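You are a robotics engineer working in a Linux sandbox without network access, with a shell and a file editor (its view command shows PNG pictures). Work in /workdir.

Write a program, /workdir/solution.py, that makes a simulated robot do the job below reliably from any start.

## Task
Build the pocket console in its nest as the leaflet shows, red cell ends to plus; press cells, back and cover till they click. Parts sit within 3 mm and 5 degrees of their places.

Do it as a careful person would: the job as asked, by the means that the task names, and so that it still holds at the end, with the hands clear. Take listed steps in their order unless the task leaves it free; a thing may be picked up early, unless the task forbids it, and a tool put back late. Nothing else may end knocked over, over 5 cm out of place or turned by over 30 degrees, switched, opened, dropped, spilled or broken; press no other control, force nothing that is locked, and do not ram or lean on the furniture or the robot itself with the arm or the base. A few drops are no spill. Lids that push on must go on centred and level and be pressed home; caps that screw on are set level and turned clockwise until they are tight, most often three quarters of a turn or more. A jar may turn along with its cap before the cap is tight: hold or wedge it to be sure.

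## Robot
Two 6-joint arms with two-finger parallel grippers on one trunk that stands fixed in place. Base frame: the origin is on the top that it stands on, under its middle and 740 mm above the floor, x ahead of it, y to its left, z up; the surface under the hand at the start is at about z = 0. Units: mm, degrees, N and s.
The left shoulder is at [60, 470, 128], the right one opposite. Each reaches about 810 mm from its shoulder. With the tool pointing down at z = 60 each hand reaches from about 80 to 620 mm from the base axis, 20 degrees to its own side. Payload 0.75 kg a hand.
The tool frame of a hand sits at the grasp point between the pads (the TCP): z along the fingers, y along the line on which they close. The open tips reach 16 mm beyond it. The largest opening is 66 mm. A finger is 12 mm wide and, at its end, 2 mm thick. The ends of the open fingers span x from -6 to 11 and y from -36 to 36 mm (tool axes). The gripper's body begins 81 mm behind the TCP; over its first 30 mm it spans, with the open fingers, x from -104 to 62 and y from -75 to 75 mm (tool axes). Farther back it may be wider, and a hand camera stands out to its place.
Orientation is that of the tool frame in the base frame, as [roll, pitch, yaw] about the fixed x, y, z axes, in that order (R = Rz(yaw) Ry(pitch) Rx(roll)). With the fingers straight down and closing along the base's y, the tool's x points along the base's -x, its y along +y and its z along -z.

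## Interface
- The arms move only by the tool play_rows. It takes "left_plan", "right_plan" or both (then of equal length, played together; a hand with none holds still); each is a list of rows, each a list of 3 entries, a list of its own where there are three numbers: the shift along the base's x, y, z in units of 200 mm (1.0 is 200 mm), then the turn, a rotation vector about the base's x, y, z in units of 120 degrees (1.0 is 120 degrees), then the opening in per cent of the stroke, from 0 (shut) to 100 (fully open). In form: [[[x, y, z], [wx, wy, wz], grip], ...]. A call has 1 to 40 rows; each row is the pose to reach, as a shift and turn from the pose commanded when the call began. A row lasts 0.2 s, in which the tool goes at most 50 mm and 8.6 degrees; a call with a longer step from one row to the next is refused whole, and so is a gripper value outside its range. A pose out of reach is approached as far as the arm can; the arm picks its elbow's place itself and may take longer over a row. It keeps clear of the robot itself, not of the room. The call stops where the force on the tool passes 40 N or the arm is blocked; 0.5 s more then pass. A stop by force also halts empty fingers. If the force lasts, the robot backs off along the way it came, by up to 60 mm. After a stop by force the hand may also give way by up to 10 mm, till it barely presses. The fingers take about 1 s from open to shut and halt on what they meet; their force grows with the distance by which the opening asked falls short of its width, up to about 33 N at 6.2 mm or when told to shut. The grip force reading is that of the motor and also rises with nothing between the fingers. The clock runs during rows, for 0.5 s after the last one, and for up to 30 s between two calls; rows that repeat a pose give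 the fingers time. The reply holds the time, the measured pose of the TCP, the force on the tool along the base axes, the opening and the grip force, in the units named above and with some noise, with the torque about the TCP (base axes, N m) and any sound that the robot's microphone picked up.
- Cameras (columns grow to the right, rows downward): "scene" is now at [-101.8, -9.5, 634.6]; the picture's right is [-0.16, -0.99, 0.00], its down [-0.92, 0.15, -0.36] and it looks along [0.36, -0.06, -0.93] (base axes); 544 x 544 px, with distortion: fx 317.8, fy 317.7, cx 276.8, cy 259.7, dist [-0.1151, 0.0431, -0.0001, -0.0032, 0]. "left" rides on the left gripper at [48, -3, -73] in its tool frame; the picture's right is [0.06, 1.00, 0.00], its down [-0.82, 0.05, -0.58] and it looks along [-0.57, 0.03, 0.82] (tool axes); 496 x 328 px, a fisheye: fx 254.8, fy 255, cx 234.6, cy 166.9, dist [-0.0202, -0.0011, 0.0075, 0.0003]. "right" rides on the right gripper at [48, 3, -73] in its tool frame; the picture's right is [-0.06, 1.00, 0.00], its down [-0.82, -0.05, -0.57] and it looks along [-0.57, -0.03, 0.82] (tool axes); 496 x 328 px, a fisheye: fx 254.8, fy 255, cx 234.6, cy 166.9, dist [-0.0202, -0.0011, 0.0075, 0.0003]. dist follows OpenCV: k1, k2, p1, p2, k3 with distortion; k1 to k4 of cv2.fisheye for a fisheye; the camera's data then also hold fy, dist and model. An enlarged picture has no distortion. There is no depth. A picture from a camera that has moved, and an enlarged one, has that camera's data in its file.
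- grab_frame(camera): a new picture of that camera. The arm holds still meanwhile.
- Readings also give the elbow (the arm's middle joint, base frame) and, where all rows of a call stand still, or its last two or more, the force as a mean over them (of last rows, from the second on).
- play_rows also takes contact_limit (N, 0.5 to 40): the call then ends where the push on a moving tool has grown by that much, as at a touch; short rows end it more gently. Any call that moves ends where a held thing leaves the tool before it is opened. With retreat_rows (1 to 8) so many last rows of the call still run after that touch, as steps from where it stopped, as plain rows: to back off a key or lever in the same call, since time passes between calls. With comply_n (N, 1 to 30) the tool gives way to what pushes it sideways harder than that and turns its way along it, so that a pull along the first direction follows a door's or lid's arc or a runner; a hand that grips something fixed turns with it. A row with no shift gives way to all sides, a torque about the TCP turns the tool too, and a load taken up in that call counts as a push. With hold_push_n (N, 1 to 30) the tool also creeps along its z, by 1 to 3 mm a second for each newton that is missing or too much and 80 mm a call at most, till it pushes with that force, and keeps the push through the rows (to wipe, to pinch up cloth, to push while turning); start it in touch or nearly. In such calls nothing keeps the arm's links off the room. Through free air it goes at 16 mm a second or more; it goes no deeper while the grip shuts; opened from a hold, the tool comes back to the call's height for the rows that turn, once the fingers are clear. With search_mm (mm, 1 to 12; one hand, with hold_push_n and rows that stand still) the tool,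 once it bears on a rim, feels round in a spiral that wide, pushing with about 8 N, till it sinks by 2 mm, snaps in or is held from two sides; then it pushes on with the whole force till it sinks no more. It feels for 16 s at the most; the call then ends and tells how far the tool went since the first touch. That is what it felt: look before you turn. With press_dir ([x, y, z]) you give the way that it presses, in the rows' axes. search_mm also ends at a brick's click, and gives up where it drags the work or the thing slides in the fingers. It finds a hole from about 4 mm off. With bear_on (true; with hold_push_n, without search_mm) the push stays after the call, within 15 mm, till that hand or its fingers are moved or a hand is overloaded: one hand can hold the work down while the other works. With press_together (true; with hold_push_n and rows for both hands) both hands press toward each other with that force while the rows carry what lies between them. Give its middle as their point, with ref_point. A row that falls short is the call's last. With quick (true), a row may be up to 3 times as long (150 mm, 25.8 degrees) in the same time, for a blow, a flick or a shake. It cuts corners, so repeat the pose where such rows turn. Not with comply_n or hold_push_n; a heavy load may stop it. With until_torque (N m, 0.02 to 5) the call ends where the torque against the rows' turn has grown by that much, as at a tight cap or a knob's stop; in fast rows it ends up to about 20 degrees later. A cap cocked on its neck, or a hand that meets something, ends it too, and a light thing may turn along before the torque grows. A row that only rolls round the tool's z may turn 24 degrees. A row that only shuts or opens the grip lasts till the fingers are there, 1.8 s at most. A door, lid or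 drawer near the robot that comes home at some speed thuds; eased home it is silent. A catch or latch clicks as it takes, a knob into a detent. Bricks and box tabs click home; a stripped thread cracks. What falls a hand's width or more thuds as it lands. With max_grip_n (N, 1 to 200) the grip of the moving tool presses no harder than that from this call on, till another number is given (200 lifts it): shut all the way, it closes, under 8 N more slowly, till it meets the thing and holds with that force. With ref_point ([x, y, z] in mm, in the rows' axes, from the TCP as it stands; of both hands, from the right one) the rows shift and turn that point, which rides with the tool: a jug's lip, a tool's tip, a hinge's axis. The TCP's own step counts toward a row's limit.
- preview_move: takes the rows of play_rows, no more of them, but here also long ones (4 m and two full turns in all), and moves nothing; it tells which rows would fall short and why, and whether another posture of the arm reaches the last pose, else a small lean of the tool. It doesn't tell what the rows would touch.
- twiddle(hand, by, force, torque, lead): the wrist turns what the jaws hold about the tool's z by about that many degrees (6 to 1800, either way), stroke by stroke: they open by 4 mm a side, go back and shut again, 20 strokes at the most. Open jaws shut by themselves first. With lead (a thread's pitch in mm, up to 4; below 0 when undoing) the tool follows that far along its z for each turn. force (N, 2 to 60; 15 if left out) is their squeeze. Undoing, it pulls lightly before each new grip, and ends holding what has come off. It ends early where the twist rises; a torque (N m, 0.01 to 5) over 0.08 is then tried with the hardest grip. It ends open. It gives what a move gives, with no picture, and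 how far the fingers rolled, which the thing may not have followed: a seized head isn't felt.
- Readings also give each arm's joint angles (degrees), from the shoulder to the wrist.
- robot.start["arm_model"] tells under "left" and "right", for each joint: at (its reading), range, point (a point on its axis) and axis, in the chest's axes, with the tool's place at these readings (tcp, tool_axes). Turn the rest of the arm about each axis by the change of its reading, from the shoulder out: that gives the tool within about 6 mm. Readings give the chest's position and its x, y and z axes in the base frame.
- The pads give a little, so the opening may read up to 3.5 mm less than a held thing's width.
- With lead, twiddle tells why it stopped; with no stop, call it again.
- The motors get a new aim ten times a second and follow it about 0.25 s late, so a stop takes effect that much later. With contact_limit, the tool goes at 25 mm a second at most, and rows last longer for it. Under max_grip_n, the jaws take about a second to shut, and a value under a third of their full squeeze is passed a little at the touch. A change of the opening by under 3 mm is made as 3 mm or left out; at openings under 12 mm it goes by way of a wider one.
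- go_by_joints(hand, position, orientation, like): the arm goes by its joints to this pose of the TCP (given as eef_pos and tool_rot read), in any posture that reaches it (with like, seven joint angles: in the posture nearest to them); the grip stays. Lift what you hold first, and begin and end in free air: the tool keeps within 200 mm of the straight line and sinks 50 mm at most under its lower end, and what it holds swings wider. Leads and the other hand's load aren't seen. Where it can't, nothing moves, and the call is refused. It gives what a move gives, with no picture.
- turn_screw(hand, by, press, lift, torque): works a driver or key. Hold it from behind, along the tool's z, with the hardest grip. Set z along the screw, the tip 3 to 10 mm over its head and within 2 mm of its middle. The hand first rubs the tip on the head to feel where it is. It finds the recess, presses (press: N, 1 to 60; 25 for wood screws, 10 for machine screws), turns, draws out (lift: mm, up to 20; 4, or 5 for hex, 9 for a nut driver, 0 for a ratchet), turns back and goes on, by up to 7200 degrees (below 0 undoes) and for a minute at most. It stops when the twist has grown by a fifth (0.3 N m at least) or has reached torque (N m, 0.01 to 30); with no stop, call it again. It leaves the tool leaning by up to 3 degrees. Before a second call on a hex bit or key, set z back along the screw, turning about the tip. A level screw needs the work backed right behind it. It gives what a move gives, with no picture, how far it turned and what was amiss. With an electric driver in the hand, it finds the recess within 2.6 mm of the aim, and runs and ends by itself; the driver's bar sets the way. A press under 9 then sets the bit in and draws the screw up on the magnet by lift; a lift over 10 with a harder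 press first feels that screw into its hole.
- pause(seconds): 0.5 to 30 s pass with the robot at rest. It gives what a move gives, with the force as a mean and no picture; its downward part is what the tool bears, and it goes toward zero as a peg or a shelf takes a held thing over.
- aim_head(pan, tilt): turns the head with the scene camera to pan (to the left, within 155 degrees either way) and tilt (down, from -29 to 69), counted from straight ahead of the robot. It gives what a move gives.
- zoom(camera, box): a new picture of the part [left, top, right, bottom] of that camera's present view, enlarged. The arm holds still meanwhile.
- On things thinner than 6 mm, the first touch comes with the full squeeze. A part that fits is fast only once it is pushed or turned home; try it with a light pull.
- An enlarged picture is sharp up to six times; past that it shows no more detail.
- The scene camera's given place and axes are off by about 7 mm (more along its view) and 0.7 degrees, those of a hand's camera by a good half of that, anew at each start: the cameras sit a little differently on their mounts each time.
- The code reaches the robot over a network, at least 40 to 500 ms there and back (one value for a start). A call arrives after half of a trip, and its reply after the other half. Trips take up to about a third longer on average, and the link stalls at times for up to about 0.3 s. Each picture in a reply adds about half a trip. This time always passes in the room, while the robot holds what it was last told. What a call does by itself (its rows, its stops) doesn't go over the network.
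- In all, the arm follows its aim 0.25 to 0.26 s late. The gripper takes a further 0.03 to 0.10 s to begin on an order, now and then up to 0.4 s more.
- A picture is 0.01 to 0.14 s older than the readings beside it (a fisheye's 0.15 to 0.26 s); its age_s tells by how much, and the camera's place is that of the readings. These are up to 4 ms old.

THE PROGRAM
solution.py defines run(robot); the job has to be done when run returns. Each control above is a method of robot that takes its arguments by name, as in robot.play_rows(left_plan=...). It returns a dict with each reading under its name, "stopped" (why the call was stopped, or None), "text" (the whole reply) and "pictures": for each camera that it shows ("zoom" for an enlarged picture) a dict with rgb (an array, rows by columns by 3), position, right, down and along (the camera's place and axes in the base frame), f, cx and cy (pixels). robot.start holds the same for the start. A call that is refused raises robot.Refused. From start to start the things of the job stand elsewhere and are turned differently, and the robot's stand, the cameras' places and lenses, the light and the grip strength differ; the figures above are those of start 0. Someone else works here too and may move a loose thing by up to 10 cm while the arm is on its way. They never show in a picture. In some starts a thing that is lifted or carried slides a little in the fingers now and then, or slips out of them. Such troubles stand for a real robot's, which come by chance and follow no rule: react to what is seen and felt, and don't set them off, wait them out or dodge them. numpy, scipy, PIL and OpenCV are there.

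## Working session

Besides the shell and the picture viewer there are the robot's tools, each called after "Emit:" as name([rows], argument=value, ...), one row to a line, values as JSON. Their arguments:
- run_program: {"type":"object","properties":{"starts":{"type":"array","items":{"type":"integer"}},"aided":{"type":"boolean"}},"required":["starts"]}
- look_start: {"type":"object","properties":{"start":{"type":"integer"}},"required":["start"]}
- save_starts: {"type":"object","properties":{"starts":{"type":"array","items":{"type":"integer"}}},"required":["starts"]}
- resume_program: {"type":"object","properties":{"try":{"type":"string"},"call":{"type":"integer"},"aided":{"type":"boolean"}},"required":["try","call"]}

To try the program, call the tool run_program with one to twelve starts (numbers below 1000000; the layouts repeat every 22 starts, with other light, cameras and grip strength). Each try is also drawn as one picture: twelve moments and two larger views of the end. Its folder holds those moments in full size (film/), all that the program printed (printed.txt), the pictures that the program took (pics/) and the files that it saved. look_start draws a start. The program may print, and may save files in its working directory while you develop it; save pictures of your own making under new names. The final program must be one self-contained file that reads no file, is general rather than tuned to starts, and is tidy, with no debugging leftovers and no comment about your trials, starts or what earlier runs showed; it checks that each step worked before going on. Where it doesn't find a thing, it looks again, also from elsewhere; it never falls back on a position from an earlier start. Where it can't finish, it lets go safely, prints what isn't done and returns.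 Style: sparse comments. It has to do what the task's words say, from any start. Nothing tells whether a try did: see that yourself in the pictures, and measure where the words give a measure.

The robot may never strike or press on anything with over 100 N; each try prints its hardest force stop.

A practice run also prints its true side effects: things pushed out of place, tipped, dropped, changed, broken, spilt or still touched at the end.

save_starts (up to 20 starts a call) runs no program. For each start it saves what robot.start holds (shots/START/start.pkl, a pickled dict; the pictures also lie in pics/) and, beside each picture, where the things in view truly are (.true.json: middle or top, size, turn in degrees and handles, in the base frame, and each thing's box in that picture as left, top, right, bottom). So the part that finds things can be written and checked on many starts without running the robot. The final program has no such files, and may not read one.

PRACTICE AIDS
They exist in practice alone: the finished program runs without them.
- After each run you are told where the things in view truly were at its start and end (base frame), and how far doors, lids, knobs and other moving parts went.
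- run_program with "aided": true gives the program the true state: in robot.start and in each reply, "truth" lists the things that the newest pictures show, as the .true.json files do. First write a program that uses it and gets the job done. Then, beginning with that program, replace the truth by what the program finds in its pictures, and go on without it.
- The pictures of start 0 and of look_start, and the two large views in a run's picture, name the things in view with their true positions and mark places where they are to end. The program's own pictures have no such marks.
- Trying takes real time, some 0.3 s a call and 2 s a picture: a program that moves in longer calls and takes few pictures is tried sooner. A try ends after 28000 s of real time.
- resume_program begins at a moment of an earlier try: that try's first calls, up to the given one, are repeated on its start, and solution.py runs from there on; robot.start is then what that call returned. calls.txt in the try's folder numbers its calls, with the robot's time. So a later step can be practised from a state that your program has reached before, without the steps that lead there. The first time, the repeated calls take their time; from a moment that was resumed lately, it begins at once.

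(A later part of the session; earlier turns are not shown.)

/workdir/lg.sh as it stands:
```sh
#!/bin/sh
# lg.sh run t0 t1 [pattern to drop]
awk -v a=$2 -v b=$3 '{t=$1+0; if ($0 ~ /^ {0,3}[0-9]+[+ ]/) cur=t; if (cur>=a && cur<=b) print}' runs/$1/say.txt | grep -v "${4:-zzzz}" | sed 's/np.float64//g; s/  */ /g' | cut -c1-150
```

Emit:
run_program(starts=[86,108,130,152,174,88,89,91,97,98,102,100])

```text
start 86: the program ran to its end; ended at 2314 s after 1685 calls; force stops 0; side effects: none; picture: runs/032_start86/film.png
truly, at the start (base frame, mm): screen module middle [192.0, -219.0, 14.0], turned -90.0 degrees; small speaker middle [140.0, -189.0, 8.0], turned -93.0 degrees; cross keycap middle [44.0, -204.0, 11.0], turned 178.0 degrees; shoulder keycap middle [90.0, -231.0, 15.0], turned -90.0 degrees; shoulder keycap middle [90.0, -295.0, 15.0], turned -90.0 degrees; round contact pad middle [194.0, -325.0, 13.0], turned -90.0 degrees; oval contact pad middle [138.0, -323.0, 13.0], turned -90.0 degrees; console main board middle [142.0, 180.0, 20.0], turned -90.0 degrees; small cell middle [84.0, 134.0, 14.0], turned -90.0 degrees; small cell middle [52.0, 134.0, 14.0], turned -90.0 degrees; console back middle [216.0, 179.0, 12.0], turned -90.0 degrees; battery cover middle [68.0, 226.0, 15.0], turned -90.0 degrees; orange t-shirt middle [298.0, -530.0, 30.0], its own corners (two of the hem, then the upper outer ends) [[221.0, -510.0, 2.0], [288.0, -559.0, 5.0], [286.0, -616.0, 1.0], [243.0, -441.0, 1.0]], the middle of its top edge [396.0, -555.0, 9.0], 18% lying open; yellow cloth middle [290.0, 486.0, 16.0], its own corners [[265.0, 555.0, 1.0], [214.0, 472.0, 1.0], [344.0, 367.0, 1.0], [384.0, 545.0, 1.0]], 34% lying open; teal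 handheld middle [220.0, 660.0, 9.0], turned 0.0 degrees; key tray middle [140.0, -265.0, 15.0], turned -90.0 degrees
truly, at the end (base frame, mm): console back middle [170.0, -30.0, 40.0], turned -90.0 degrees; battery cover middle [170.0, -30.0, 50.0], turned -90.0 degrees; key tray middle [140.0, -265.0, 15.0], turned -90.0 degrees; board tray middle [140.0, 180.0, 15.0], turned -90.0 degrees; yellow cloth middle [290.0, 486.0, 16.0], its own corners [[265.0, 555.0, 1.0], [214.0, 472.0, 1.0], [344.0, 367.0, 1.0], [384.0, 545.0, 1.0]], 34% lying open; orange t-shirt middle [298.0, -530.0, 30.0], its own corners (two of the hem, then the upper outer ends) [[221.0, -510.0, 2.0], [288.0, -559.0, 5.0], [286.0, -616.0, 1.0], [243.0, -441.0, 1.0]], the middle of its top edge [396.0, -555.0, 9.0], 18% lying open; console face middle [170.0, -30.0, 29.0], turned -90.0 degrees; assembly nest middle [170.0, -30.0, 13.0], turned -90.0 degrees; teal handheld middle [220.0, 660.0, 9.0], turned 0.0 degrees; pocket console leaflet middle [427.0, -20.0, 133.0], turned -85.0 degrees

start 108: the program ran to its end; ended at 1824 s after 1751 calls; force stops 0; side effects: none; picture: runs/032_start108/film.png
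truly, at the start (base frame, mm): screen module middle [192.0, -219.0, 14.0], turned -90.0 degrees; small speaker middle [140.0, -189.0, 8.0], turned -93.0 degrees; cross keycap middle [44.0, -204.0, 11.0], turned 178.0 degrees; round orange keycap middle [137.0, -367.0, 6.0], turned -24.0 degrees; round teal keycap middle [143.0, -232.0, 10.0], turned 71.0 degrees; shoulder keycap middle [90.0, -231.0, 15.0], turned -90.0 degrees; shoulder keycap middle [90.0, -295.0, 15.0], turned -90.0 degrees; round contact pad middle [194.0, -325.0, 13.0], turned -90.0 degrees; oval contact pad middle [138.0, -323.0, 13.0], turned -90.0 degrees; console main board middle [142.0, 180.0, 20.0], turned -90.0 degrees; small cell middle [84.0, 134.0, 14.0], turned -90.0 degrees; small cell middle [52.0, 134.0, 14.0], turned -90.0 degrees; console back middle [216.0, 179.0, 12.0], turned -90.0 degrees; battery cover middle [68.0, 226.0, 15.0], turned -90.0 degrees; yellow cloth middle [290.0, 486.0, 16.0], its own corners [[265.0, 555.0, 1.0], [214.0, 472.0, 1.0], [344.0, 367.0, 1.0], [384.0, 545.0, 1.0]], 34% lying open; teal handheld middle [220.0, 660.0, 9.0], turned 0.0 degrees
truly, at the end (base frame, mm): console back middle [170.0, -30.0, 40.0], turned -90.0 degrees; battery cover middle [170.0, -30.0, 50.0], turned -90.0 degrees; key tray middle [140.0, -265.0, 15.0], turned -90.0 degrees; yellow cloth middle [290.0, 486.0, 16.0], its own corners [[265.0, 555.0, 1.0], [214.0, 472.0, 1.0], [344.0, 367.0, 1.0], [384.0, 545.0, 1.0]], 34% lying open; board tray middle [140.0, 180.0, 15.0], turned -90.0 degrees; orange t-shirt middle [298.0, -530.0, 30.0], its own corners (two of the hem, then the upper outer ends) [[221.0, -510.0, 2.0], [288.0, -559.0, 5.0], [286.0, -616.0,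 1.0], [243.0, -441.0, 1.0]], the middle of its top edge [396.0, -555.0, 9.0], 18% lying open; console face middle [170.0, -30.0, 29.0], turned -90.0 degrees; assembly nest middle [170.0, -30.0, 13.0], turned -90.0 degrees; teal handheld middle [220.0, 660.0, 9.0], turned 0.0 degrees; pocket console leaflet middle [427.0, -20.0, 133.0], turned -85.0 degrees

start 130: the program ran to its end; ended at 2344 s after 1821 calls; force stops 0; side effects: none; picture: runs/032_start130/film.png
truly, at the start (base frame, mm): screen module middle [192.0, -219.0, 14.0], turned -90.0 degrees; small speaker middle [140.0, -189.0, 8.0], turned -93.0 degrees; cross keycap middle [44.0, -204.0, 11.0], turned 178.0 degrees; round teal keycap middle [143.0, -232.0, 10.0], turned 71.0 degrees; shoulder keycap middle [90.0, -231.0, 15.0], turned -90.0 degrees; shoulder keycap middle [90.0, -295.0, 15.0], turned -90.0 degrees; round contact pad middle [194.0, -325.0, 13.0], turned -90.0 degrees; oval contact pad middle [138.0, -323.0, 13.0], turned -90.0 degrees; console main board middle [142.0, 180.0, 20.0], turned -90.0 degrees; small cell middle [83.0, 134.0, 14.0], turned -90.0 degrees; small cell middle [51.0, 134.0, 14.0], turned -90.0 degrees; console back middle [216.0, 179.0, 12.0], turned -90.0 degrees; battery cover middle [68.0, 226.0, 15.0], turned -90.0 degrees; orange t-shirt middle [299.0, -530.0, 30.0], its own corners (two of the hem, then the upper outer ends) [[221.0, -509.0, 2.0], [288.0, -559.0, 5.0], [286.0, -615.0, 1.0], [243.0, -441.0, 1.0]], the middle of its top edge [396.0, -555.0, 9.0], 18% lying open; yellow cloth middle [289.0, 487.0, 16.0], its own corners [[265.0, 555.0, 1.0], [214.0, 472.0, 1.0], [344.0, 367.0, 1.0], [384.0, 545.0, 1.0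]], 34% lying open; teal handheld middle [220.0, 660.0, 9.0], turned 0.0 degrees
truly, at the end (base frame, mm): console back middle [170.0, -29.0, 40.0], turned -90.0 degrees; battery cover middle [170.0, -29.0, 50.0], turned -90.0 degrees; key tray middle [140.0, -265.0, 15.0], turned -90.0 degrees; board tray middle [140.0, 180.0, 15.0], turned -90.0 degrees; yellow cloth middle [289.0, 487.0, 16.0], its own corners [[265.0, 555.0, 1.0], [214.0, 472.0, 1.0], [344.0, 367.0, 1.0], [384.0, 545.0, 1.0]], 34% lying open; orange t-shirt middle [299.0, -530.0, 30.0], its own corners (two of the hem, then the upper outer ends) [[221.0, -509.0, 2.0], [288.0, -559.0, 5.0], [286.0, -615.0, 1.0], [243.0, -441.0, 1.0]], the middle of its top edge [396.0, -555.0, 9.0], 18% lying open; console face middle [170.0, -29.0, 29.0], turned -90.0 degrees; assembly nest middle [170.0, -30.0, 13.0], turned -90.0 degrees; teal handheld middle [220.0, 660.0, 9.0], turned 0.0 degrees; pocket console leaflet middle [427.0, -20.0, 133.0], turned -85.0 degrees

start 152: the program ran to its end; ended at 2557 s after 1630 calls; force stops 3, the hardest at 40 N; side effects: none; picture: runs/032_start152/film.png
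truly, at the start (base frame, mm): screen module middle [192.0, -219.0, 14.0], turned -90.0 degrees; small speaker middle [140.0, -189.0, 8.0], turned -93.0 degrees; cross keycap middle [44.0, -204.0, 11.0], turned 178.0 degrees; round orange keycap middle [137.0, -367.0, 6.0], turned -24.0 degrees; round teal keycap middle [143.0, -232.0, 10.0], turned 71.0 degrees; shoulder keycap middle [90.0, -231.0, 15.0], turned -90.0 degrees; shoulder keycap middle [90.0, -295.0, 15.0], turned -90.0 degrees; round contact pad middle [194.0, -325.0, 13.0], turned -90.0 degrees; oval contact pad middle [138.0, -323.0, 13.0], turned -90.0 degrees; console main board middle [142.0, 180.0, 20.0], turned -90.0 degrees; small cell middle [83.0, 134.0, 14.0], turned -90.0 degrees; small cell middle [51.0, 134.0, 14.0], turned -90.0 degrees; console back middle [216.0, 179.0, 12.0], turned -90.0 degrees; battery cover middle [68.0, 226.0, 15.0], turned -90.0 degrees; yellow cloth middle [289.0, 487.0, 16.0], its own corners [[265.0, 555.0, 1.0], [214.0, 472.0, 1.0], [344.0, 367.0, 1.0], [384.0, 545.0, 1.0]], 34% lying open; orange t-shirt middle [299.0, -530.0, 30.0], its own corners (two of the hem, then the upper outer ends) [[221.0, -509.0, 2.0], [288.0, -559.0, 5.0], [286.0, -615.0, 1.0], [243.0, -441.0, 1.0]], the middle of its top edge [396.0, -555.0, 9.0], 18% lying open
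truly, at the end (base frame, mm): console back middle [170.0, -29.0, 40.0], turned -90.0 degrees; battery cover middle [170.0, -29.0, 50.0], turned -90.0 degrees; key tray middle [140.0, -265.0, 15.0], turned -90.0 degrees; yellow cloth middle [289.0, 487.0, 16.0], its own corners [[265.0, 555.0, 1.0], [214.0, 472.0, 1.0], [344.0, 367.0, 1.0], [384.0, 545.0, 1.0]], 34% lying open; board tray middle [140.0, 180.0, 15.0], turned -90.0 degrees; orange t-shirt middle [299.0, -530.0, 30.0], its own corners (two of the hem, then the upper outer ends) [[221.0, -509.0, 2.0], [288.0, -559.0, 5.0], [286.0, -615.0, 1.0], [243.0, -441.0, 1.0]], the middle of its top edge [396.0, -555.0, 9.0], 18% lying open; console face middle [170.0, -29.0, 29.0], turned -90.0 degrees; assembly nest middle [170.0, -30.0, 13.0], turned -90.0 degrees; teal handheld middle [220.0, 660.0, 9.0], turned 0.0 degrees; pocket console leaflet middle [427.0, -20.0, 133.0], turned -85.0 degrees

start 174: the program ran to its end; ended at 1831 s after 1607 calls; force stops 0; side effects: none; picture: runs/032_start174/film.png
truly, at the start (base frame, mm): screen module middle [192.0, -219.0, 14.0], turned -90.0 degrees; small speaker middle [140.0, -189.0, 8.0], turned -93.0 degrees; cross keycap middle [44.0, -204.0, 11.0], turned 178.0 degrees; round orange keycap middle [137.0, -367.0, 6.0], turned -24.0 degrees; round teal keycap middle [143.0, -232.0, 10.0], turned 71.0 degrees; shoulder keycap middle [90.0, -231.0, 15.0], turned -90.0 degrees; shoulder keycap middle [90.0, -295.0, 15.0], turned -90.0 degrees; round contact pad middle [194.0, -325.0, 13.0], turned -90.0 degrees; oval contact pad middle [138.0, -323.0, 13.0], turned -90.0 degrees; console main board middle [142.0, 180.0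, 20.0], turned -90.0 degrees; small cell middle [83.0, 134.0, 14.0], turned -90.0 degrees; small cell middle [51.0, 134.0, 14.0], turned -90.0 degrees; console back middle [216.0, 179.0, 12.0], turned -90.0 degrees; battery cover middle [68.0, 226.0, 15.0], turned -90.0 degrees; yellow cloth middle [289.0, 487.0, 16.0], its own corners [[265.0, 555.0, 1.0], [214.0, 472.0, 1.0], [344.0, 367.0, 1.0], [384.0, 545.0, 1.0]], 34% lying open; teal handheld middle [220.0, 660.0, 9.0], turned 0.0 degrees
truly, at the end (base frame, mm): console back middle [170.0, -30.0, 40.0], turned -90.0 degrees; battery cover middle [170.0, -30.0, 50.0], turned -90.0 degrees; key tray middle [140.0, -265.0, 15.0], turned -90.0 degrees; board tray middle [140.0, 180.0, 15.0], turned -90.0 degrees; yellow cloth middle [289.0, 487.0, 16.0], its own corners [[265.0, 555.0, 1.0], [214.0, 472.0, 1.0], [344.0, 367.0, 1.0], [384.0, 545.0, 1.0]], 34% lying open; orange t-shirt middle [299.0, -530.0, 30.0], its own corners (two of the hem, then the upper outer ends) [[221.0, -509.0, 2.0], [288.0, -559.0, 5.0], [286.0, -615.0, 1.0], [243.0, -441.0, 1.0]], the middle of its top edge [396.0, -555.0, 9.0], 18% lying open; console face middle [170.0, -30.0, 29.0], turned -90.0 degrees; assembly nest middle [170.0, -30.0, 13.0], turned -90.0 degrees; teal handheld middle [220.0, 660.0, 9.0], turned 0.0 degrees; pocket console leaflet middle [427.0, -20.0, 133.0], turned -85.0 degrees

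start 88: the program ran to its end; ended at 1838 s after 1794 calls; force stops 0; side effects: none; picture: runs/032_start88/film.png
truly, at the start (base frame, mm): screen module middle [192.0, -219.0, 14.0], turned -90.0 degrees; small speaker middle [95.0, -337.0, 8.0], turned 138.0 degrees; cross keycap middle [139.0, -371.0, 8.0], turned -45.0 degrees; round orange keycap middle [59.0, -238.0, 10.0], turned 62.0 degrees; round teal keycap middle [86.0, -182.0, 10.0], turned -112.0 degrees; shoulder keycap middle [90.0, -231.0, 15.0], turned -90.0 degrees; shoulder keycap middle [90.0, -295.0, 15.0], turned -90.0 degrees; round contact pad middle [194.0, -325.0, 13.0], turned -90.0 degrees; oval contact pad middle [138.0, -323.0, 13.0], turned -90.0 degrees; console main board middle [145.0, 195.0, 20.0], turned -94.0 degrees; small cell middle [84.0, 153.0, 14.0], turned -94.0 degrees; small cell middle [52.0, 155.0, 14.0], turned -94.0 degrees; console back middle [219.0, 190.0, 12.0], turned -94.0 degrees; battery cover middle [75.0, 246.0, 15.0], turned -94.0 degrees; yellow cloth middle [290.0, 486.0, 16.0], its own corners [[265.0, 555.0, 1.0], [214.0, 472.0, 1.0], [344.0, 367.0, 1.0], [384.0, 545.0, 1.0]], 34% lying open; teal handheld middle [220.0, 660.0, 9.0], turned 0.0 degrees
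truly, at the end (base frame, mm): console back middle [170.0, -30.0, 40.0], turned -90.0 degrees; battery cover middle [170.0, -30.0, 50.0], turned -90.0 degrees; key tray middle [140.0, -265.0, 15.0], turned -90.0 degrees; board tray middle [143.0, 195.0, 15.0], turned -94.0 degrees; yellow cloth middle [290.0, 486.0, 16.0], its own corners [[265.0, 555.0, 1.0], [214.0, 472.0, 1.0], [344.0, 367.0, 1.0], [384.0, 545.0, 1.0]], 34% lying open; orange t-shirt middle [298.0, -530.0, 30.0], its own corners (two of the hem, then the upper outer ends) [[221.0, -510.0, 2.0], [288.0, -559.0, 5.0], [286.0, -616.0, 1.0], [243.0, -441.0, 1.0]], the middle of its top edge [396.0, -555.0, 9.0], 18% lying open; console face middle [170.0, -30.0, 29.0], turned -90.0 degrees; assembly nest middle [170.0, -30.0, 13.0], turned -90.0 degrees; pocket console leaflet middle [428.0, 59.0, 133.0], turned -94.0 degrees; teal handheld middle [220.0, 660.0, 9.0], turned 0.0 degrees

start 89: the program ran to its end; ended at 1407 s after 1280 calls; force stops 0; side effects: none; picture: runs/032_start89/film.png
truly, at the start (base frame, mm): screen module middle [192.0, -219.0, 14.0], turned -90.0 degrees; small speaker middle [62.0, -183.0, 11.0], turned 61.0 degrees; cross keycap middle [91.0, -335.0, 10.0], turned 82.0 degrees; round orange keycap middle [136.0, -161.0, 6.0], turned -33.0 degrees; round teal keycap middle [43.0, -210.0, 6.0], turned 55.0 degrees; shoulder keycap middle [90.0, -231.0, 15.0], turned -90.0 degrees; shoulder keycap middle [90.0, -295.0, 15.0], turned -90.0 degrees; round contact pad middle [194.0, -325.0, 13.0], turned -90.0 degrees; oval contact pad middle [138.0, -323.0, 13.0], turned -90.0 degrees; console main board middle [136.0, 226.0, 20.0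], turned -93.0 degrees; small cell middle [76.0, 183.0, 14.0], turned -93.0 degrees; small cell middle [44.0, 185.0, 14.0], turned -93.0 degrees; console back middle [210.0, 222.0, 12.0], turned -93.0 degrees; battery cover middle [65.0, 276.0, 15.0], turned -93.0 degrees; pocket console leaflet middle [419.0, 84.0, 133.0], turned -91.0 degrees; console face middle [170.0, -30.0, 29.0], turned -90.0 degrees
truly, at the end (base frame, mm): console back middle [170.0, -30.0, 40.0], turned -90.0 degrees; battery cover middle [170.0, -30.0, 50.0], turned -90.0 degrees; key tray middle [141.0, -265.0, 15.0], turned -90.0 degrees; board tray middle [134.0, 226.0, 15.0], turned -93.0 degrees; yellow cloth middle [289.0, 487.0, 16.0], its own corners [[265.0, 555.0, 1.0], [214.0, 472.0, 1.0], [344.0, 367.0, 1.0], [384.0, 545.0, 1.0]], 34% lying open; orange t-shirt middle [299.0, -530.0, 30.0], its own corners (two of the hem, then the upper outer ends) [[221.0, -509.0, 2.0], [288.0, -559.0, 5.0], [286.0, -615.0, 1.0], [243.0, -441.0, 1.0]], the middle of its top edge [396.0, -555.0, 9.0], 18% lying open; pocket console leaflet middle [419.0, 84.0, 133.0], turned -91.0 degrees; console face middle [170.0, -30.0, 29.0], turned -90.0 degrees; assembly nest middle [170.0, -30.0, 13.0], turned -90.0 degrees; teal handheld middle [220.0, 660.0, 9.0], turned 0.0 degrees

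start 91: the program ran to its end; ended at 1723 s after 1443 calls; force stops 0; side effects: none; picture: runs/032_start91/film.png
truly, at the start (base frame, mm): screen module middle [195.0, -216.0, 14.0], turned -89.0 degrees; small speaker middle [110.0, -347.0, 8.0], turned 47.0 degrees; cross keycap middle [199.0, -276.0, 16.0], turned -89.0 degrees; round orange keycap middle [85.0, -186.0, 10.0], turned 4.0 degrees; round teal keycap middle [190.0, -160.0, 6.0], turned -10.0 degrees; shoulder keycap middle [93.0, -231.0, 15.0], turned -89.0 degrees; shoulder keycap middle [95.0, -295.0, 15.0], turned -89.0 degrees; round contact pad middle [200.0, -322.0, 13.0], turned -89.0 degrees; oval contact pad middle [144.0, -321.0, 13.0], turned -89.0 degrees; console main board middle [158.0, 196.0, 20.0], turned -83.0 degrees; small cell middle [107.0, 143.0, 14.0], turned -83.0 degrees; small cell middle [75.0, 139.0, 14.0], turned -83.0 degrees; console back middle [232.0, 206.0, 12.0], turned -83.0 degrees; battery cover middle [79.0, 232.0, 15.0], turned -83.0 degrees; yellow cloth middle [289.0, 487.0, 16.0], its own corners [[265.0, 555.0, 1.0], [214.0, 472.0, 1.0], [344.0, 367.0, 1.0], [384.0, 545.0, 1.0]], 34% lying open; key tray middle [144.0, -263.0, 15.0], turned -89.0 degrees
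truly, at the end (base frame, mm): console back middle [170.0, -30.0, 40.0], turned -90.0 degrees; battery cover middle [170.0, -30.0, 50.0], turned -89.0 degrees; key tray middle [145.0, -264.0, 15.0], turned -89.0 degrees; board tray middle [156.0, 196.0, 15.0], turned -83.0 degrees; yellow cloth middle [289.0, 487.0, 16.0], its own corners [[265.0, 555.0, 1.0], [214.0, 472.0, 1.0], [344.0, 367.0, 1.0], [384.0, 545.0, 1.0]], 34% lying open; orange t-shirt middle [299.0, -530.0, 30.0], its own corners (two of the hem, then the upper outer ends) [[221.0, -509.0, 2.0], [288.0, -559.0, 5.0], [286.0, -615.0, 1.0], [243.0, -441.0, 1.0]], the middle of its top edge [396.0, -555.0, 9.0], 18% lying open; console face middle [170.0, -30.0, 29.0], turned -90.0 degrees; assembly nest middle [170.0, -30.0, 13.0], turned -90.0 degrees; teal handheld middle [220.0, 660.0, 9.0], turned 0.0 degrees; pocket console leaflet middle [430.0, 23.0, 133.0], turned -85.0 degrees

start 97: the program ran to its end; ended at 1459 s after 1437 calls; force stops 0; side effects: none; picture: runs/032_start97/film.png
truly, at the start (base frame, mm): screen module middle [192.0, -219.0, 14.0], turned -90.0 degrees; small speaker middle [132.0, -366.0, 9.0], turned -117.0 degrees; cross keycap middle [194.0, -279.0, 16.0], turned -90.0 degrees; round orange keycap middle [52.0, -204.0, 16.0], turned 30.0 degrees; round teal keycap middle [123.0, -224.0, 10.0], turned 88.0 degrees; shoulder keycap middle [90.0, -231.0, 15.0], turned -90.0 degrees; shoulder keycap middle [90.0, -295.0, 15.0], turned -90.0 degrees; round contact pad middle [194.0, -325.0, 13.0], turned -90.0 degrees; oval contact pad middle [138.0, -323.0, 13.0], turned -90.0 degrees; console main board middle [132.0, 227.0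, 20.0], turned -91.0 degrees; small cell middle [73.0, 182.0, 14.0], turned -91.0 degrees; small cell middle [41.0, 182.0, 14.0], turned -91.0 degrees; console back middle [206.0, 226.0, 12.0], turned -91.0 degrees; battery cover middle [58.0, 274.0, 15.0], turned -91.0 degrees; pocket console leaflet middle [430.0, -29.0, 133.0], turned -97.0 degrees; console face middle [170.0, -30.0, 29.0], turned -90.0 degrees
truly, at the end (base frame, mm): console back middle [170.0, -30.0, 40.0], turned -90.0 degrees; battery cover middle [170.0, -30.0, 50.0], turned -90.0 degrees; key tray middle [140.0, -265.0, 15.0], turned -90.0 degrees; board tray middle [130.0, 227.0, 15.0], turned -91.0 degrees; yellow cloth middle [290.0, 486.0, 16.0], its own corners [[265.0, 555.0, 1.0], [214.0, 472.0, 1.0], [344.0, 367.0, 1.0], [384.0, 545.0, 1.0]], 34% lying open; orange t-shirt middle [298.0, -530.0, 30.0], its own corners (two of the hem, then the upper outer ends) [[221.0, -510.0, 2.0], [288.0, -559.0, 5.0], [286.0, -616.0, 1.0], [243.0, -441.0, 1.0]], the middle of its top edge [396.0, -555.0, 9.0], 18% lying open; console face middle [170.0, -30.0, 29.0], turned -90.0 degrees; assembly nest middle [170.0, -30.0, 13.0], turned -90.0 degrees; teal handheld middle [220.0, 660.0, 9.0], turned 0.0 degrees; pocket console leaflet middle [430.0, -29.0, 133.0], turned -97.0 degrees

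start 98: the program ran to its end; ended at 1710 s after 1377 calls; force stops 0; side effects: none; picture: runs/032_start98/film.png
truly, at the start (base frame, mm): screen module middle [192.0, -219.0, 14.0], turned -90.0 degrees; small speaker middle [187.0, -275.0, 14.0], turned 29.0 degrees; cross keycap middle [141.0, -163.0, 11.0], turned 146.0 degrees; round orange keycap middle [74.0, -335.0, 10.0], turned 165.0 degrees; round teal keycap middle [72.0, -197.0, 10.0], turned 70.0 degrees; shoulder keycap middle [90.0, -231.0, 15.0], turned -90.0 degrees; shoulder keycap middle [90.0, -295.0, 15.0], turned -90.0 degrees; round contact pad middle [194.0, -325.0, 13.0], turned -90.0 degrees; oval contact pad middle [138.0, -323.0, 13.0], turned -90.0 degrees; console main board middle [138.0, 216.0, 20.0], turned -68.0 degrees; small cell middle [101.0, 152.0, 14.0], turned -68.0 degrees; small cell middle [72.0, 140.0, 14.0], turned -68.0 degrees; console back middle [207.0, 243.0, 12.0], turned -68.0 degrees; battery cover middle [52.0, 231.0, 15.0], turned -68.0 degrees; yellow cloth middle [289.0, 487.0, 16.0], its own corners [[265.0, 555.0, 1.0], [214.0, 472.0, 1.0], [344.0, 367.0, 1.0], [384.0, 545.0, 1.0]], 34% lying open; pocket console leaflet middle [430.0, -91.0, 133.0], turned -93.0 degrees
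truly, at the end (base frame, mm): console back middle [170.0, -30.0, 40.0], turned -90.0 degrees; battery cover middle [170.0, -30.0, 50.0], turned -90.0 degrees; key tray middle [140.0, -265.0, 15.0], turned -90.0 degrees; board tray middle [136.0, 215.0, 15.0], turned -68.0 degrees; yellow cloth middle [289.0, 487.0, 16.0], its own corners [[265.0, 555.0, 1.0], [214.0, 472.0, 1.0], [344.0, 367.0, 1.0], [384.0, 545.0, 1.0]], 34% lying open; orange t-shirt middle [299.0, -530.0, 30.0], its own corners (two of the hem, then the upper outer ends) [[221.0, -509.0, 2.0], [288.0, -559.0, 5.0], [286.0, -615.0, 1.0], [243.0, -441.0, 1.0]], the middle of its top edge [396.0, -555.0, 9.0], 18% lying open; console face middle [170.0, -30.0, 29.0], turned -90.0 degrees; pocket console leaflet middle [430.0, -91.0, 133.0], turned -93.0 degrees; assembly nest middle [170.0, -30.0, 13.0], turned -90.0 degrees; teal handheld middle [220.0, 660.0, 9.0], turned 0.0 degrees

start 102: the program ran to its end; ended at 1551 s after 1301 calls; force stops 0; side effects: none; picture: runs/032_start102/film.png
truly, at the start (base frame, mm): screen module middle [192.0, -219.0, 14.0], turned -90.0 degrees; small speaker middle [141.0, -282.0, 14.0], turned -87.0 degrees; cross keycap middle [77.0, -186.0, 10.0], turned -63.0 degrees; round orange keycap middle [61.0, -337.0, 10.0], turned 176.0 degrees; round teal keycap middle [44.0, -250.0, 6.0], turned -85.0 degrees; shoulder keycap middle [90.0, -231.0, 15.0], turned -90.0 degrees; shoulder keycap middle [90.0, -295.0, 15.0], turned -90.0 degrees; round contact pad middle [194.0, -325.0, 13.0], turned -90.0 degrees; oval contact pad middle [138.0, -323.0, 13.0], turned -90.0 degrees; console main board middle [147.0, 205.0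, 20.0], turned -103.0 degrees; small cell middle [80.0, 173.0, 14.0], turned -103.0 degrees; small cell middle [49.0, 180.0, 14.0], turned -103.0 degrees; console back middle [219.0, 189.0, 12.0], turned -103.0 degrees; battery cover middle [84.0, 266.0, 15.0], turned -103.0 degrees; yellow cloth middle [289.0, 487.0, 16.0], its own corners [[265.0, 555.0, 1.0], [214.0, 472.0, 1.0], [344.0, 367.0, 1.0], [384.0, 545.0, 1.0]], 34% lying open; teal handheld middle [220.0, 660.0, 9.0], turned 0.0 degrees
truly, at the end (base frame, mm): console back middle [170.0, -29.0, 40.0], turned -90.0 degrees; battery cover middle [170.0, -29.0, 50.0], turned -90.0 degrees; key tray middle [140.0, -265.0, 15.0], turned -90.0 degrees; board tray middle [145.0, 206.0, 15.0], turned -103.0 degrees; yellow cloth middle [289.0, 487.0, 16.0], its own corners [[265.0, 555.0, 1.0], [214.0, 472.0, 1.0], [344.0, 367.0, 1.0], [384.0, 545.0, 1.0]], 34% lying open; orange t-shirt middle [299.0, -530.0, 30.0], its own corners (two of the hem, then the upper outer ends) [[221.0, -509.0, 2.0], [288.0, -559.0, 5.0], [286.0, -615.0, 1.0], [243.0, -441.0, 1.0]], the middle of its top edge [396.0, -555.0, 9.0], 18% lying open; console face middle [170.0, -29.0, 29.0], turned -90.0 degrees; assembly nest middle [170.0, -30.0, 13.0], turned -90.0 degrees; teal handheld middle [220.0, 660.0, 9.0], turned 0.0 degrees; pocket console leaflet middle [416.0, 22.0, 133.0], turned -93.0 degrees

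start 100: the program ran to its end; ended at 1639 s after 1459 calls; force stops 0; side effects: none; picture: runs/032_start100/film.png
truly, at the start (base frame, mm): screen module middle [192.0, -219.0, 14.0], turned -90.0 degrees; small speaker middle [62.0, -339.0, 11.0], turned -168.0 degrees; cross keycap middle [128.0, -251.0, 14.0], turned -112.0 degrees; round orange keycap middle [206.0, -181.0, 10.0], turned -90.0 degrees; round teal keycap middle [69.0, -164.0, 6.0], turned -104.0 degrees; shoulder keycap middle [90.0, -231.0, 15.0], turned -90.0 degrees; shoulder keycap middle [90.0, -295.0, 15.0], turned -90.0 degrees; round contact pad middle [194.0, -325.0, 13.0], turned -90.0 degrees; oval contact pad middle [138.0, -323.0, 13.0], turned -90.0 degrees; console main board middle [160.0, 216.0, 20.0], turned -101.0 degrees; small cell middle [95.0, 181.0, 14.0], turned -101.0 degrees; small cell middle [63.0, 187.0, 14.0], turned -101.0 degrees; console back middle [233.0, 202.0, 12.0], turned -101.0 degrees; battery cover middle [96.0, 274.0, 15.0], turned -101.0 degrees; pocket console leaflet middle [415.0, -142.0, 133.0], turned -77.0 degrees; console face middle [170.0, -30.0, 29.0], turned -90.0 degrees
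truly, at the end (base frame, mm): console back middle [170.0, -29.0, 40.0], turned -90.0 degrees; battery cover middle [170.0, -29.0, 50.0], turned -90.0 degrees; key tray middle [140.0, -265.0, 15.0], turned -90.0 degrees; board tray middle [158.0, 216.0, 15.0], turned -101.0 degrees; yellow cloth middle [289.0, 487.0, 16.0], its own corners [[265.0, 555.0, 1.0], [214.0, 472.0, 1.0], [344.0, 367.0, 1.0], [384.0, 545.0, 1.0]], 34% lying open; orange t-shirt middle [299.0, -530.0, 30.0], its own corners (two of the hem, then the upper outer ends) [[221.0, -509.0, 2.0], [288.0, -559.0, 5.0], [286.0, -615.0, 1.0], [243.0, -441.0, 1.0]], the middle of its top edge [396.0, -555.0, 9.0], 18% lying open; pocket console leaflet middle [415.0, -142.0, 133.0], turned -77.0 degrees; console face middle [170.0, -29.0, 29.0], turned -90.0 degrees; assembly nest middle [170.0, -30.0, 13.0], turned -90.0 degrees; teal handheld middle [220.0, 660.0, 9.0], turned 0.0 degrees
```

```bash
cd /workdir && ls && ls runs | tail -15 && for s in 86 108 130 152 174 88 89 91 97 98 102 100; do echo "== $s"; grep -h attempt runs/032_start$s/say.txt | grep -v "> True" | cut -c1-160; done
```

```text
_all.py
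an1.py
an2.py
an3.py
an4.py
an5.py
an6.py
an7.py
an8.py
an_map.py
ba.py
bench.pkl
bn.py
board.pkl
bres0.pkl
bres1.pkl
build.sh
carries.pkl
cross_views.pkl
dev.py
dev2.py
e.py
ed.py
exp
face.pkl
face3.pkl
ff.pkl
fing.pkl
hb.py
keys.pkl
kin.pkl
kin1.py
kin2.py
kin3.py
kp.pkl
lg.sh
loose.pkl
m.py
m_board.py
m_board2.py
m_face.py
m_face2.py
m_face3.py
m_fing.py
m_fing2.py
m_fing3.py
m_keys.py
m_keys2.py
m_keys3.py
m_loose.py
m_loose2.py
m_old.py
mkbench.py
mock.py
mock0.txt
mock5.txt
mock8.txt
mockrun
mont.py
o0.txt
o1.txt
o2.txt
o3.txt
pics
runs
selfcol.pkl
selfcol2.pkl
shots
sits.py
sm.sh
snap
solution.py
src
start0
t.py
t1.py
t10.py
t11.py
t12.py
t13.py
t14.py
t15.py
t16.py
t17.py
t18.py
t19.py
t2.py
t3.py
t4.py
t5.py
t6.py
t7.py
t8.py
t9.py
tc1.py
tc2.py
tc3.py
tune_cross.py
v
030_start20
031_start20
031_start21
032_start100
032_start102
032_start108
032_start130
032_start152
032_start174
032_start86
032_start88
032_start89
032_start91
032_start97
032_start98
== 86
 471+178#99  attempt orange key [16] -> !! the fingers did not get round the orange key
 659+202#113 attempt orange key [40] -> False
 861+106#124 attempt orange key [39] -> False
1097+64 #147 attempt cross key [28] -> False
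== 108
 336+80 #99  attempt orange key [13] -> !! the fingers did not get round the orange key
 424+184#113 attempt orange key [52] -> False
 608+109#124 attempt orange key [44] -> False
 716+106#135 attempt orange key [49] -> False
 930+54 #158 attempt cross key [35] -> False
== 130
 461+162#99  attempt orange key [19] -> !! the fingers did not get round the orange key
 633+151#110 attempt orange key [23] -> !! the fingers did not get round the orange key
 794+196#124 attempt orange key [44] -> False
 990+112#135 attempt orange key [44] -> False
1234+71 #158 attempt cross key [37] -> False
== 152
 474+96 #99  attempt orange key [15] -> !! the fingers did not get round the orange key
 579+154#110 attempt orange key [24] -> !! the fingers did not get round the orange key
 743+167#124 attempt orange key [43] -> False
1058+73 #147 attempt cross key [31] -> False
1844+151#264 attempt near cell [79] -> False
1995+60 #272 attempt near cell [28] -> False
2055+60 #280 attempt near cell [28] -> False
2115+60 #288 attempt near cell [33] -> !! the near cell is wedged in the board
== 174
 381+117#99  attempt orange key [10] -> !! the right arm fell short
 506+162#113 attempt orange key [38] -> False
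 668+99 #124 attempt orange key [43] -> False
 876+58 #147 attempt cross key [29] -> False
== 88
 201+39 #63  attempt speaker [12] -> !! the right arm fell short
 651+178#125 attempt cross key [41] -> False
== 89
== 91
 185+29 #63  attempt speaker [5] -> !! the speaker is not where it was
 440+70 #101 attempt teal key [34] -> False
 613+74 #124 attempt orange key [31] -> False
== 97
 166+59 #63  attempt speaker [15] -> !! the fingers did not get round the speaker
 232+93 #74  attempt speaker [24] -> !! the fingers did not get round the speaker
 333+125#88  attempt speaker [42] -> False
== 98
 436+77 #104 attempt orange key [29] -> !! the face is not made out
 687+53 #131 attempt cross key [30] -> !! the right arm fell short
== 102
 334+64 #90  attempt teal key [33] -> False
== 100
 457+88 #102 attempt orange key [51] -> False
 658+17 #122 attempt cross key [3] -> !! the cross key is not where it was
```

```bash
cd /workdir && cat src/j_job.py
```

```text
# ---------------------------------------------------------------- the job

TRIES, FLUSH = 8, 1.8


class Builder(Planner):
    def pick(self, arm, part):
        def hand(back):
            return part.T @ local @ shift(z=-back)

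        part.known = False
        by_foot = np.linalg.norm((part.middle - arm.base)[:2]) < 160  # the robot lets narrow jaws come nearer to it
        if by_foot:
            self.park(arm)
        arm.set_opening(max(grip.width for grip in part.grips) + 8 if by_foot else 66)
        grip, local, opening = self.choose_grasp(arm, part)
        arm.opening = min(arm.opening, opening + 14 * (self.room_for(hand(24), opening + 14, self.bodies(part)) > 2))
        self.travel(arm, hand(24))
        self.glance(arm, part.middle)
        found = self.measure(self.close_up(arm, part), part, (6, 6, 0.25, 1, 1, 6))
        if found is None:
            raise Trouble(f"the {part.name} is not where it was")
        part.put(part.on, found)
        part.misses.append(hand(0))
        arm.opening = min(66, opening)
        arm.move(hand(13))
        arm.align(hand(0), 1.0)
        arm.creep(hand(6), (0.6, 1.5), 5.0)
        left = arm.guide(hand(0), pace=2.0)
        if left > 1.0:
            raise Trouble(f"the fingers did not get round the {part.name}")
        if left < -0.9:
            arm.creep(hand(0), (0.8, 0.7), tries=4)
        arm.squeeze = part.squeeze
        arm.set_opening(0)
        if not -4 < arm.width - grip.width < 2:
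            arm.set_opening(opening)
            raise Trouble(f"the {part.name} was not gripped")
        on, start = part.on, arm.T
        part.put(arm, part.T)
        part.local[1, 3] -= apply(part.local, grip.centre)[1]
        part.misses.pop()
        arm.load, arm.span, arm.hold = part, grip.width, part.local
        self.look_in_hand(arm)
        arm.guide(shift(z=5) @ arm.T, 5, 2.5)
        if isinstance(on, Part) and not self.stays(arm, on):
            arm.guide(start, 5)
            self.let_go(arm, on)
            part.pressed = 0
            raise Trouble(f"the {part.name} is wedged in the {on.name}")
        arm.move(shift(z=17) @ arm.T)

    def stays(self, arm, part):
        found = self.measure(self.close_up(arm, part), part, (1.5, 1.5, 1.5, 2, 2, 1))
        return found is not None and np.linalg.norm(gap(part.T, found)[:3]) < 2

    def look_in_hand(self, arm):
        """Measures the load; it is taken to sit as deep in the fingers as before, unless it has clearly slid."""
        part, axes = arm.load, arm.T[:3, :3]
        if arm.width < arm.span - 4.5:
            raise Trouble(f"the {part.name} has slipped out")
        view, centre = self.close_up(arm, part), shift(*part.shape.middle)
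        free = self.measure(view, part, (3, 0.6, 3, 3, 12, 6), None, axes)
        if free is None:
            return False
        part.put(arm, free)
        slid = gap(arm.hold @ centre, part.local @ centre)
        if abs(slid[2]) > (2.6 if part.axis == 1 else 1.3) or abs(slid[4]) > 7:
            arm.hold = part.local
        firm = self.measure(view, part, (3, 0.4, 0.2, 2, 2, 6), arm.T @ arm.hold, axes)
        part.put(arm, free if firm is None else firm)
        return True

    def let_go(self, arm, on):
        part, arm.load = arm.load, None
        part.put(on, part.T)
        bodies, span = self.bodies(part), round(arm.span)
        spares = (spare for spare in (12, 9, 7, 5) if self.room_for(arm.T, span + spare, bodies) > 0.3)
        arm.set_opening(span + next(spares, 3))
        arm.creep(arm.T @ shift(z=-7), (1.0, 2.5), 2.0, 8)
        arm.move(arm.T @ shift(z=-18))

    def set_down(self, arm):
        part = arm.load
        for _ in range(2):
            rest = self.resting(arm, part, part.local, arm.span)
            if rest is None:
                raise Trouble(f"there is no place to lay the {part.name} down")
            self.travel(arm, shift(z=16) @ rest @ inv(part.local))
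            if self.glance(arm, rest[:3, 3]):
                break
            self.look_round()
        else:
            raise Trouble(f"the {arm.tray.name} is not made out")
        arm.move(shift(z=7) @ rest @ inv(part.local))
        arm.guide(rest @ inv(part.local), 1.0, 2.0)
        self.let_go(arm, arm.tray)

    def sight_base(self, arm, part):
        base = part.base
        seen = self.glance(arm, apply(base.T, part.seat[:3, 3]))
        if isinstance(base, Part):
            found = self.measure(self.close_up(arm, base), base, (1.5, 1.5, 0.3, 0.5, 0.5, 1))
            seen = found is not None
            if seen:
                base.put(base.on, found)
        if not seen:
            raise Trouble(f"the {base.name} is not made out")

    def seat(self, arm, seat):
        """Lowers the held part into its seat and lets go of it."""
        def hand(up):
            return shift(z=up) @ part.base.T @ seat @ inv(part.local)

        part = arm.load
        large, rim = part.shape.size > 60, part.entry
        for side in (-55, 55) if large else (0,):
            self.travel(arm, shift(side) @ hand(rim + 14))
            self.sight_base(arm, part)
        self.look_in_hand(arm)
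        self.travel(arm, hand(rim + 7))
        for peck in range(7):
            aside = turn(z=137 * peck) @ [0.5 * (peck > 1), 0, 0, 1]
            arm.align(hand(0), min(1.0, 20 / part.shape.size))
            arm.creep(hand(rim + 3), (0.7, 1.0))
            if part.name != "board":  # it hides the whole face
                self.sight_base(arm, part)
            if not self.look_in_hand(arm):
                raise Trouble(f"the {part.name} is not made out in the hand")
            arm.align(hand(0), min(1.5, 30 / part.shape.size))
            arm.creep(shift(*aside[:3]) @ hand(rim + 2), (0.25, 0.8))
            left = part.drop + arm.guide(shift(*aside[:3]) @ hand(part.drop), rim - 0.8 - part.drop)
            if left < np.clip(rim - 2, 1.2, 2.5) + part.drop / 2 + part.proud:
                return self.let_go(arm, part.base)
            arm.guide(hand(max(left, rim) + 2.5), max(left, rim) + 2.5, 2.0)
        raise Trouble(f"the {part.name} does not go into its seat")

    def inspect(self, arm, part):
        """Looks at a part's seat from two sides; tells how far the part is off to the side and how high it stands."""
        middle, views = apply(part.base.T @ part.seat, part.shape.middle), []
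        arm.opening = 66
        for slant in (10, 40):
            now = heading(arm.T @ DOWN)
            order = sorted(YAWS, key=lambda yaw: (part.axis == 1 and abs(yaw) != 90, abs(wrap(yaw - now))))
            self.view_from(arm, middle, 105 + 1.3 * part.shape.size, order, slant)
            self.glance(arm, middle)
            views.append(arm.picture(middle, part.shape.size + 8))
        goal, centre = part.base.T @ part.seat, shift(*part.shape.middle)
        seated, spread = part.like(goal, part.T), (3, 3, 3, 6, 6, 0.1 if part.pitch else 6)
        found = max((fit(views, part.shape, T, self.around(part), 2.0, spread, slack=0.1)
                     for T in (part.T, seated, shift(z=1.5) @ seated)), key=lambda f: f.evidence)
        part.known = found.score > GOOD - 0.1
        if not part.known:
            return np.inf, np.inf
        part.put(part.base, part.like(found.T, part.T))
        miss = gap(goal @ centre, part.like(found.T, goal) @ centre)
        return np.linalg.norm(miss[:2]), max(miss[2], np.linalg.norm(miss[3:]) * max(1.0, part.shape.size / 40) / 3)

    def press(self, arm, part):
        """Presses on a part with the fingertips, harder till it clicks, a little toward its low end and its seat."""
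        part.pressed += 1
        aside = gap(part.T, part.base.T @ part.seat)[:2]
        way = np.r_[np.clip(4 * part.T[:2, 2] + 0.3 * (aside - np.clip(aside, -0.6, 0.6)), -0.4, 0.4), -1]
        for grip in part.presses:
            hands = [part.T @ grip.hand(side) for side in grip.sides]
            hand = min(hands, key=lambda T: self.swing(arm, T) if self.reachable(arm, T, -2) else np.inf)
            arm.opening = grip.width
            self.travel(arm, shift(z=10) @ hand)
            arm.creep(shift(z=2.5) @ hand, (0.6, 1.0))
            arm.guide(shift(z=-part.proud - 1) @ hand, 8)
            spot = arm.T
            with suppress(Trouble):  # the robot's own stop on force ends the hardest press
                for count in range(12):
                    if (count < 3 or not arm.clicked) and np.linalg.norm(arm.left(spot)[:2]) < 3:
                        arm.push(way)
            arm.move(shift(z=20) @ arm.T)
            if arm.clicked:
                return

    def recover(self):
        """Gets the hand that was at work clear after a mishap, and lays down what it still holds."""
        arm, part = self.busy, self.busy.load
        if not part and arm.opening == 0:
            arm.opening = min(66, round(arm.width) + 6)
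        arm.send([arm.command] * 3)
        if part and arm.width < arm.span - 4.5:
            arm.load, middle = None, part.middle
            fall = middle[2] - self.level(middle, part) - part.shape.middle[2]
            part.put(self.nearest(middle), shift(z=-fall) @ part.T)
        if arm.T[2, 3] < 90:
            arm.move(arm.above(arm.T, 25) if arm.load else arm.above(arm.T @ shift(z=-12), 15))
        arm.regain()
        if arm.load:
            self.set_down(arm)

    def attempt(self, part):
        """Takes a part a step nearer to being fitted; tells whether it is."""
        def placed():
            return aside < (3.0 if part.presses else 2.0) and high < FLUSH + part.proud

        if not part.known:
            self.locate(part)
        arm = self.arm_for(part, part.middle)
        self.take_turn(arm)
        near = np.linalg.norm(gap(part.base.T @ part.seat, part.T)[:3]) < 7
        aside, high = self.inspect(arm, part) if near else (np.inf, np.inf)
        arm.clicked &= near and bool(part.presses)
        if part.known and not arm.clicked and (part.pressed > 2 or not placed()):
            self.pick(arm, part)
            seating = self.look_in_hand(arm) and self.seating(arm, part, part.local, arm.span)
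            if not seating:
                self.set_down(arm)
                return False
            part.pressed, arm.clicked = 0, False
            self.seat(arm, seating[1])
            aside, high = self.inspect(arm, part)
        if not part.presses:
            return placed()
        if part.known and (high > FLUSH - 0.3 if arm.clicked else placed()):
            self.press(arm, part)
            aside, high = self.inspect(arm, part)
        return arm.clicked and max(aside, high) < 3.3 + (part.pressed > 1)

    def fit_in(self, part):
        reason, upset, tries = f"the {part.name} does not stay in its seat", False, 0
        while tries < TRIES:
            tries += 1 if part.on else 3
            try:
                if upset:
                    self.recover()
                    self.look_round()
                upset = False
                if self.attempt(part):
                    return
            except (Trouble, self.robot.Refused) as trouble:
                reason, upset = str(trouble), True
        raise Trouble(reason)

    def take_stock(self):
        self.park(self.left)
        self.park(self.right)
        for fixture in (self.face, self.keys, self.boards):
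            for pan in (self.head.pan, 20, -20, 0):
                self.head.aim(pan)
                if self.find_fixture(fixture):
                    break
            else:
                raise Trouble(f"the {fixture.name} was not found")
        for part in reversed(self.parts):
            if not part.known:
                with suppress(Trouble):
                    self.locate(part)

    def absorb(self, *parts):
        """From now on these parts count as one piece with the face."""
        poses = {part: inv(self.face.T) @ part.T for part in parts}
        self.face.shape = Shape(self.face.shape.solids
                                + [solid.moved(T) for part, T in poses.items() for solid in part.shape.solids])
        for part in self.parts:
            if part in poses:
                part.on = None
            elif part.base in poses:
                part.base, part.seat = self.face, poses[part.base] @ part.seat

    def finish(self, part):
        self.left.clicked = self.right.clicked = False
        self.fit_in(part)
        if part.name == "near cell":
            self.absorb(part.base, *[cell for cell in self.parts if cell.base is part.base])
        if part.name == "back":
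            part.local = nudge(part.seat, gap(part.seat, part.like(part.local, part.seat)) * [1, 1, 0, 0, 0, 1])
            self.absorb(part)

    def withdraw(self):
        """Frees the hands and takes them out of the way."""
        arm = self.busy
        for _ in range(3):
            with suppress(Trouble, self.robot.Refused):
                if arm.load or arm.T[2, 3] < 90:
                    self.recover()
                self.park(self.left)
                return self.park(self.right)
        with suppress(Trouble, self.robot.Refused):
            if arm.load:
                arm.guide(shift(z=-arm.T[2, 3]) @ arm.T, pace=3.0)
                self.let_go(arm, self.nearest(arm.load.middle))


def run(robot):
    builder = Builder(robot)
    todo = list(builder.parts)
    try:
        builder.take_stock()
        while todo:
            builder.finish(todo[0])
            todo.pop(0)
    except (Trouble, robot.Refused) as trouble:
        print(f"Stopped because {trouble}. Not fitted: {', '.join(part.name for part in todo)}.")
    builder.withdraw()
```

```bash
cd /workdir && cp -r src snap/f2 2>/dev/null; ls snap; cat sm.sh; ./sm.sh 032_start152 1780 2400 170 | head -120
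```

```text
c10
c11
c3
c4
c5
c6
c7
c8
c9
f1
f2
src_0150
#!/bin/sh
# sm.sh run [t0 t1]: short story of a run
./lg.sh $1 ${2:-0} ${3:-99999} | grep "attempt\|choose_grasp\|SITS\|GAVE\|study\|resting\|TEXT\|Error\|CRASH\|  File" | sed 's/choose_grasp/cg/; s/\[[0-9]*\] -> //; s/right //; s/attempt/att/; s/the left arm was stopped: stopped in row//; s/the right arm was stopped: stopped in row//' | cut -c1-${4:-105}
 TEXT heard: snap
1844 #246 SITS far cell [0.3 0.4] [ 0.3 -0.2 0.1 -1.1 -0. -0.1] 0.95 C
1844+0 #246 cg left near cell (grip10/0 <0.0 -0.3 -2.0 l170> 18)
1944 #260 SITS near cell [0.8 5.4] [ 0.8 -0.2 5.4 -9.3 -0. 0.1] 0.95 
1995 #264 SITS near cell [1.5 3.8] [ 0.8 -1.3 3.8 -8.5 -0. 0.3] 0.92 
1844+151#264 att near cell False
2008 #268 SITS near cell [1.4 3.4] [ 0.7 -1.2 3.4 -8.7 -0. 0.2] 0.91 
2055 #272 SITS near cell [0.9 4.4] [ 0.6 -0.7 4.4 -7.3 -0. 0.3] 0.91 
1995+60 #272 att near cell False
2068 #276 SITS near cell [0.7 4.7] [ 0.6 -0.4 4.7 -7. -0. 0.3] 0.9 
2115 #280 SITS near cell [1.6 2.8] [ 0.8 -1.4 2.8 -5.8 -0. 0.5] 0.9 
2055+60 #280 att near cell False
2128 #284 SITS near cell [1.5 2.1] [ 0.8 -1.3 2.1 -6.4 -0. 0.4] 0.91 
2128+0 #284 cg left near cell (grip10/0 <0.0 0.0 -2.0 l180> 18)
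2115+60 #288 att near cell !! the near cell is wedged in the board
2184+29 #297 study near cell [158.58 -28.68 42.67] True
2243 #301 SITS near cell [1.4 2.9] [ 1. -1. 2.9 -5.9 -0. 0.5] 0.86 
 TEXT heard: snap
2287 #305 SITS near cell [1.1 0.6] [ 0.8 -0.8 0.6 -0.3 -0. 0.4] 0.87 C
2184+103#305 att near cell True
2287+0 #305 cg left back (grip57.8/10 <0.0 0.0 8.0 l180> 66)
2391 #318 SITS back [0.6 1.2] [ 0.3 0.6 1.2 0.2 -0.1 0.3] 0.96 
2287+141#322 att back True
```

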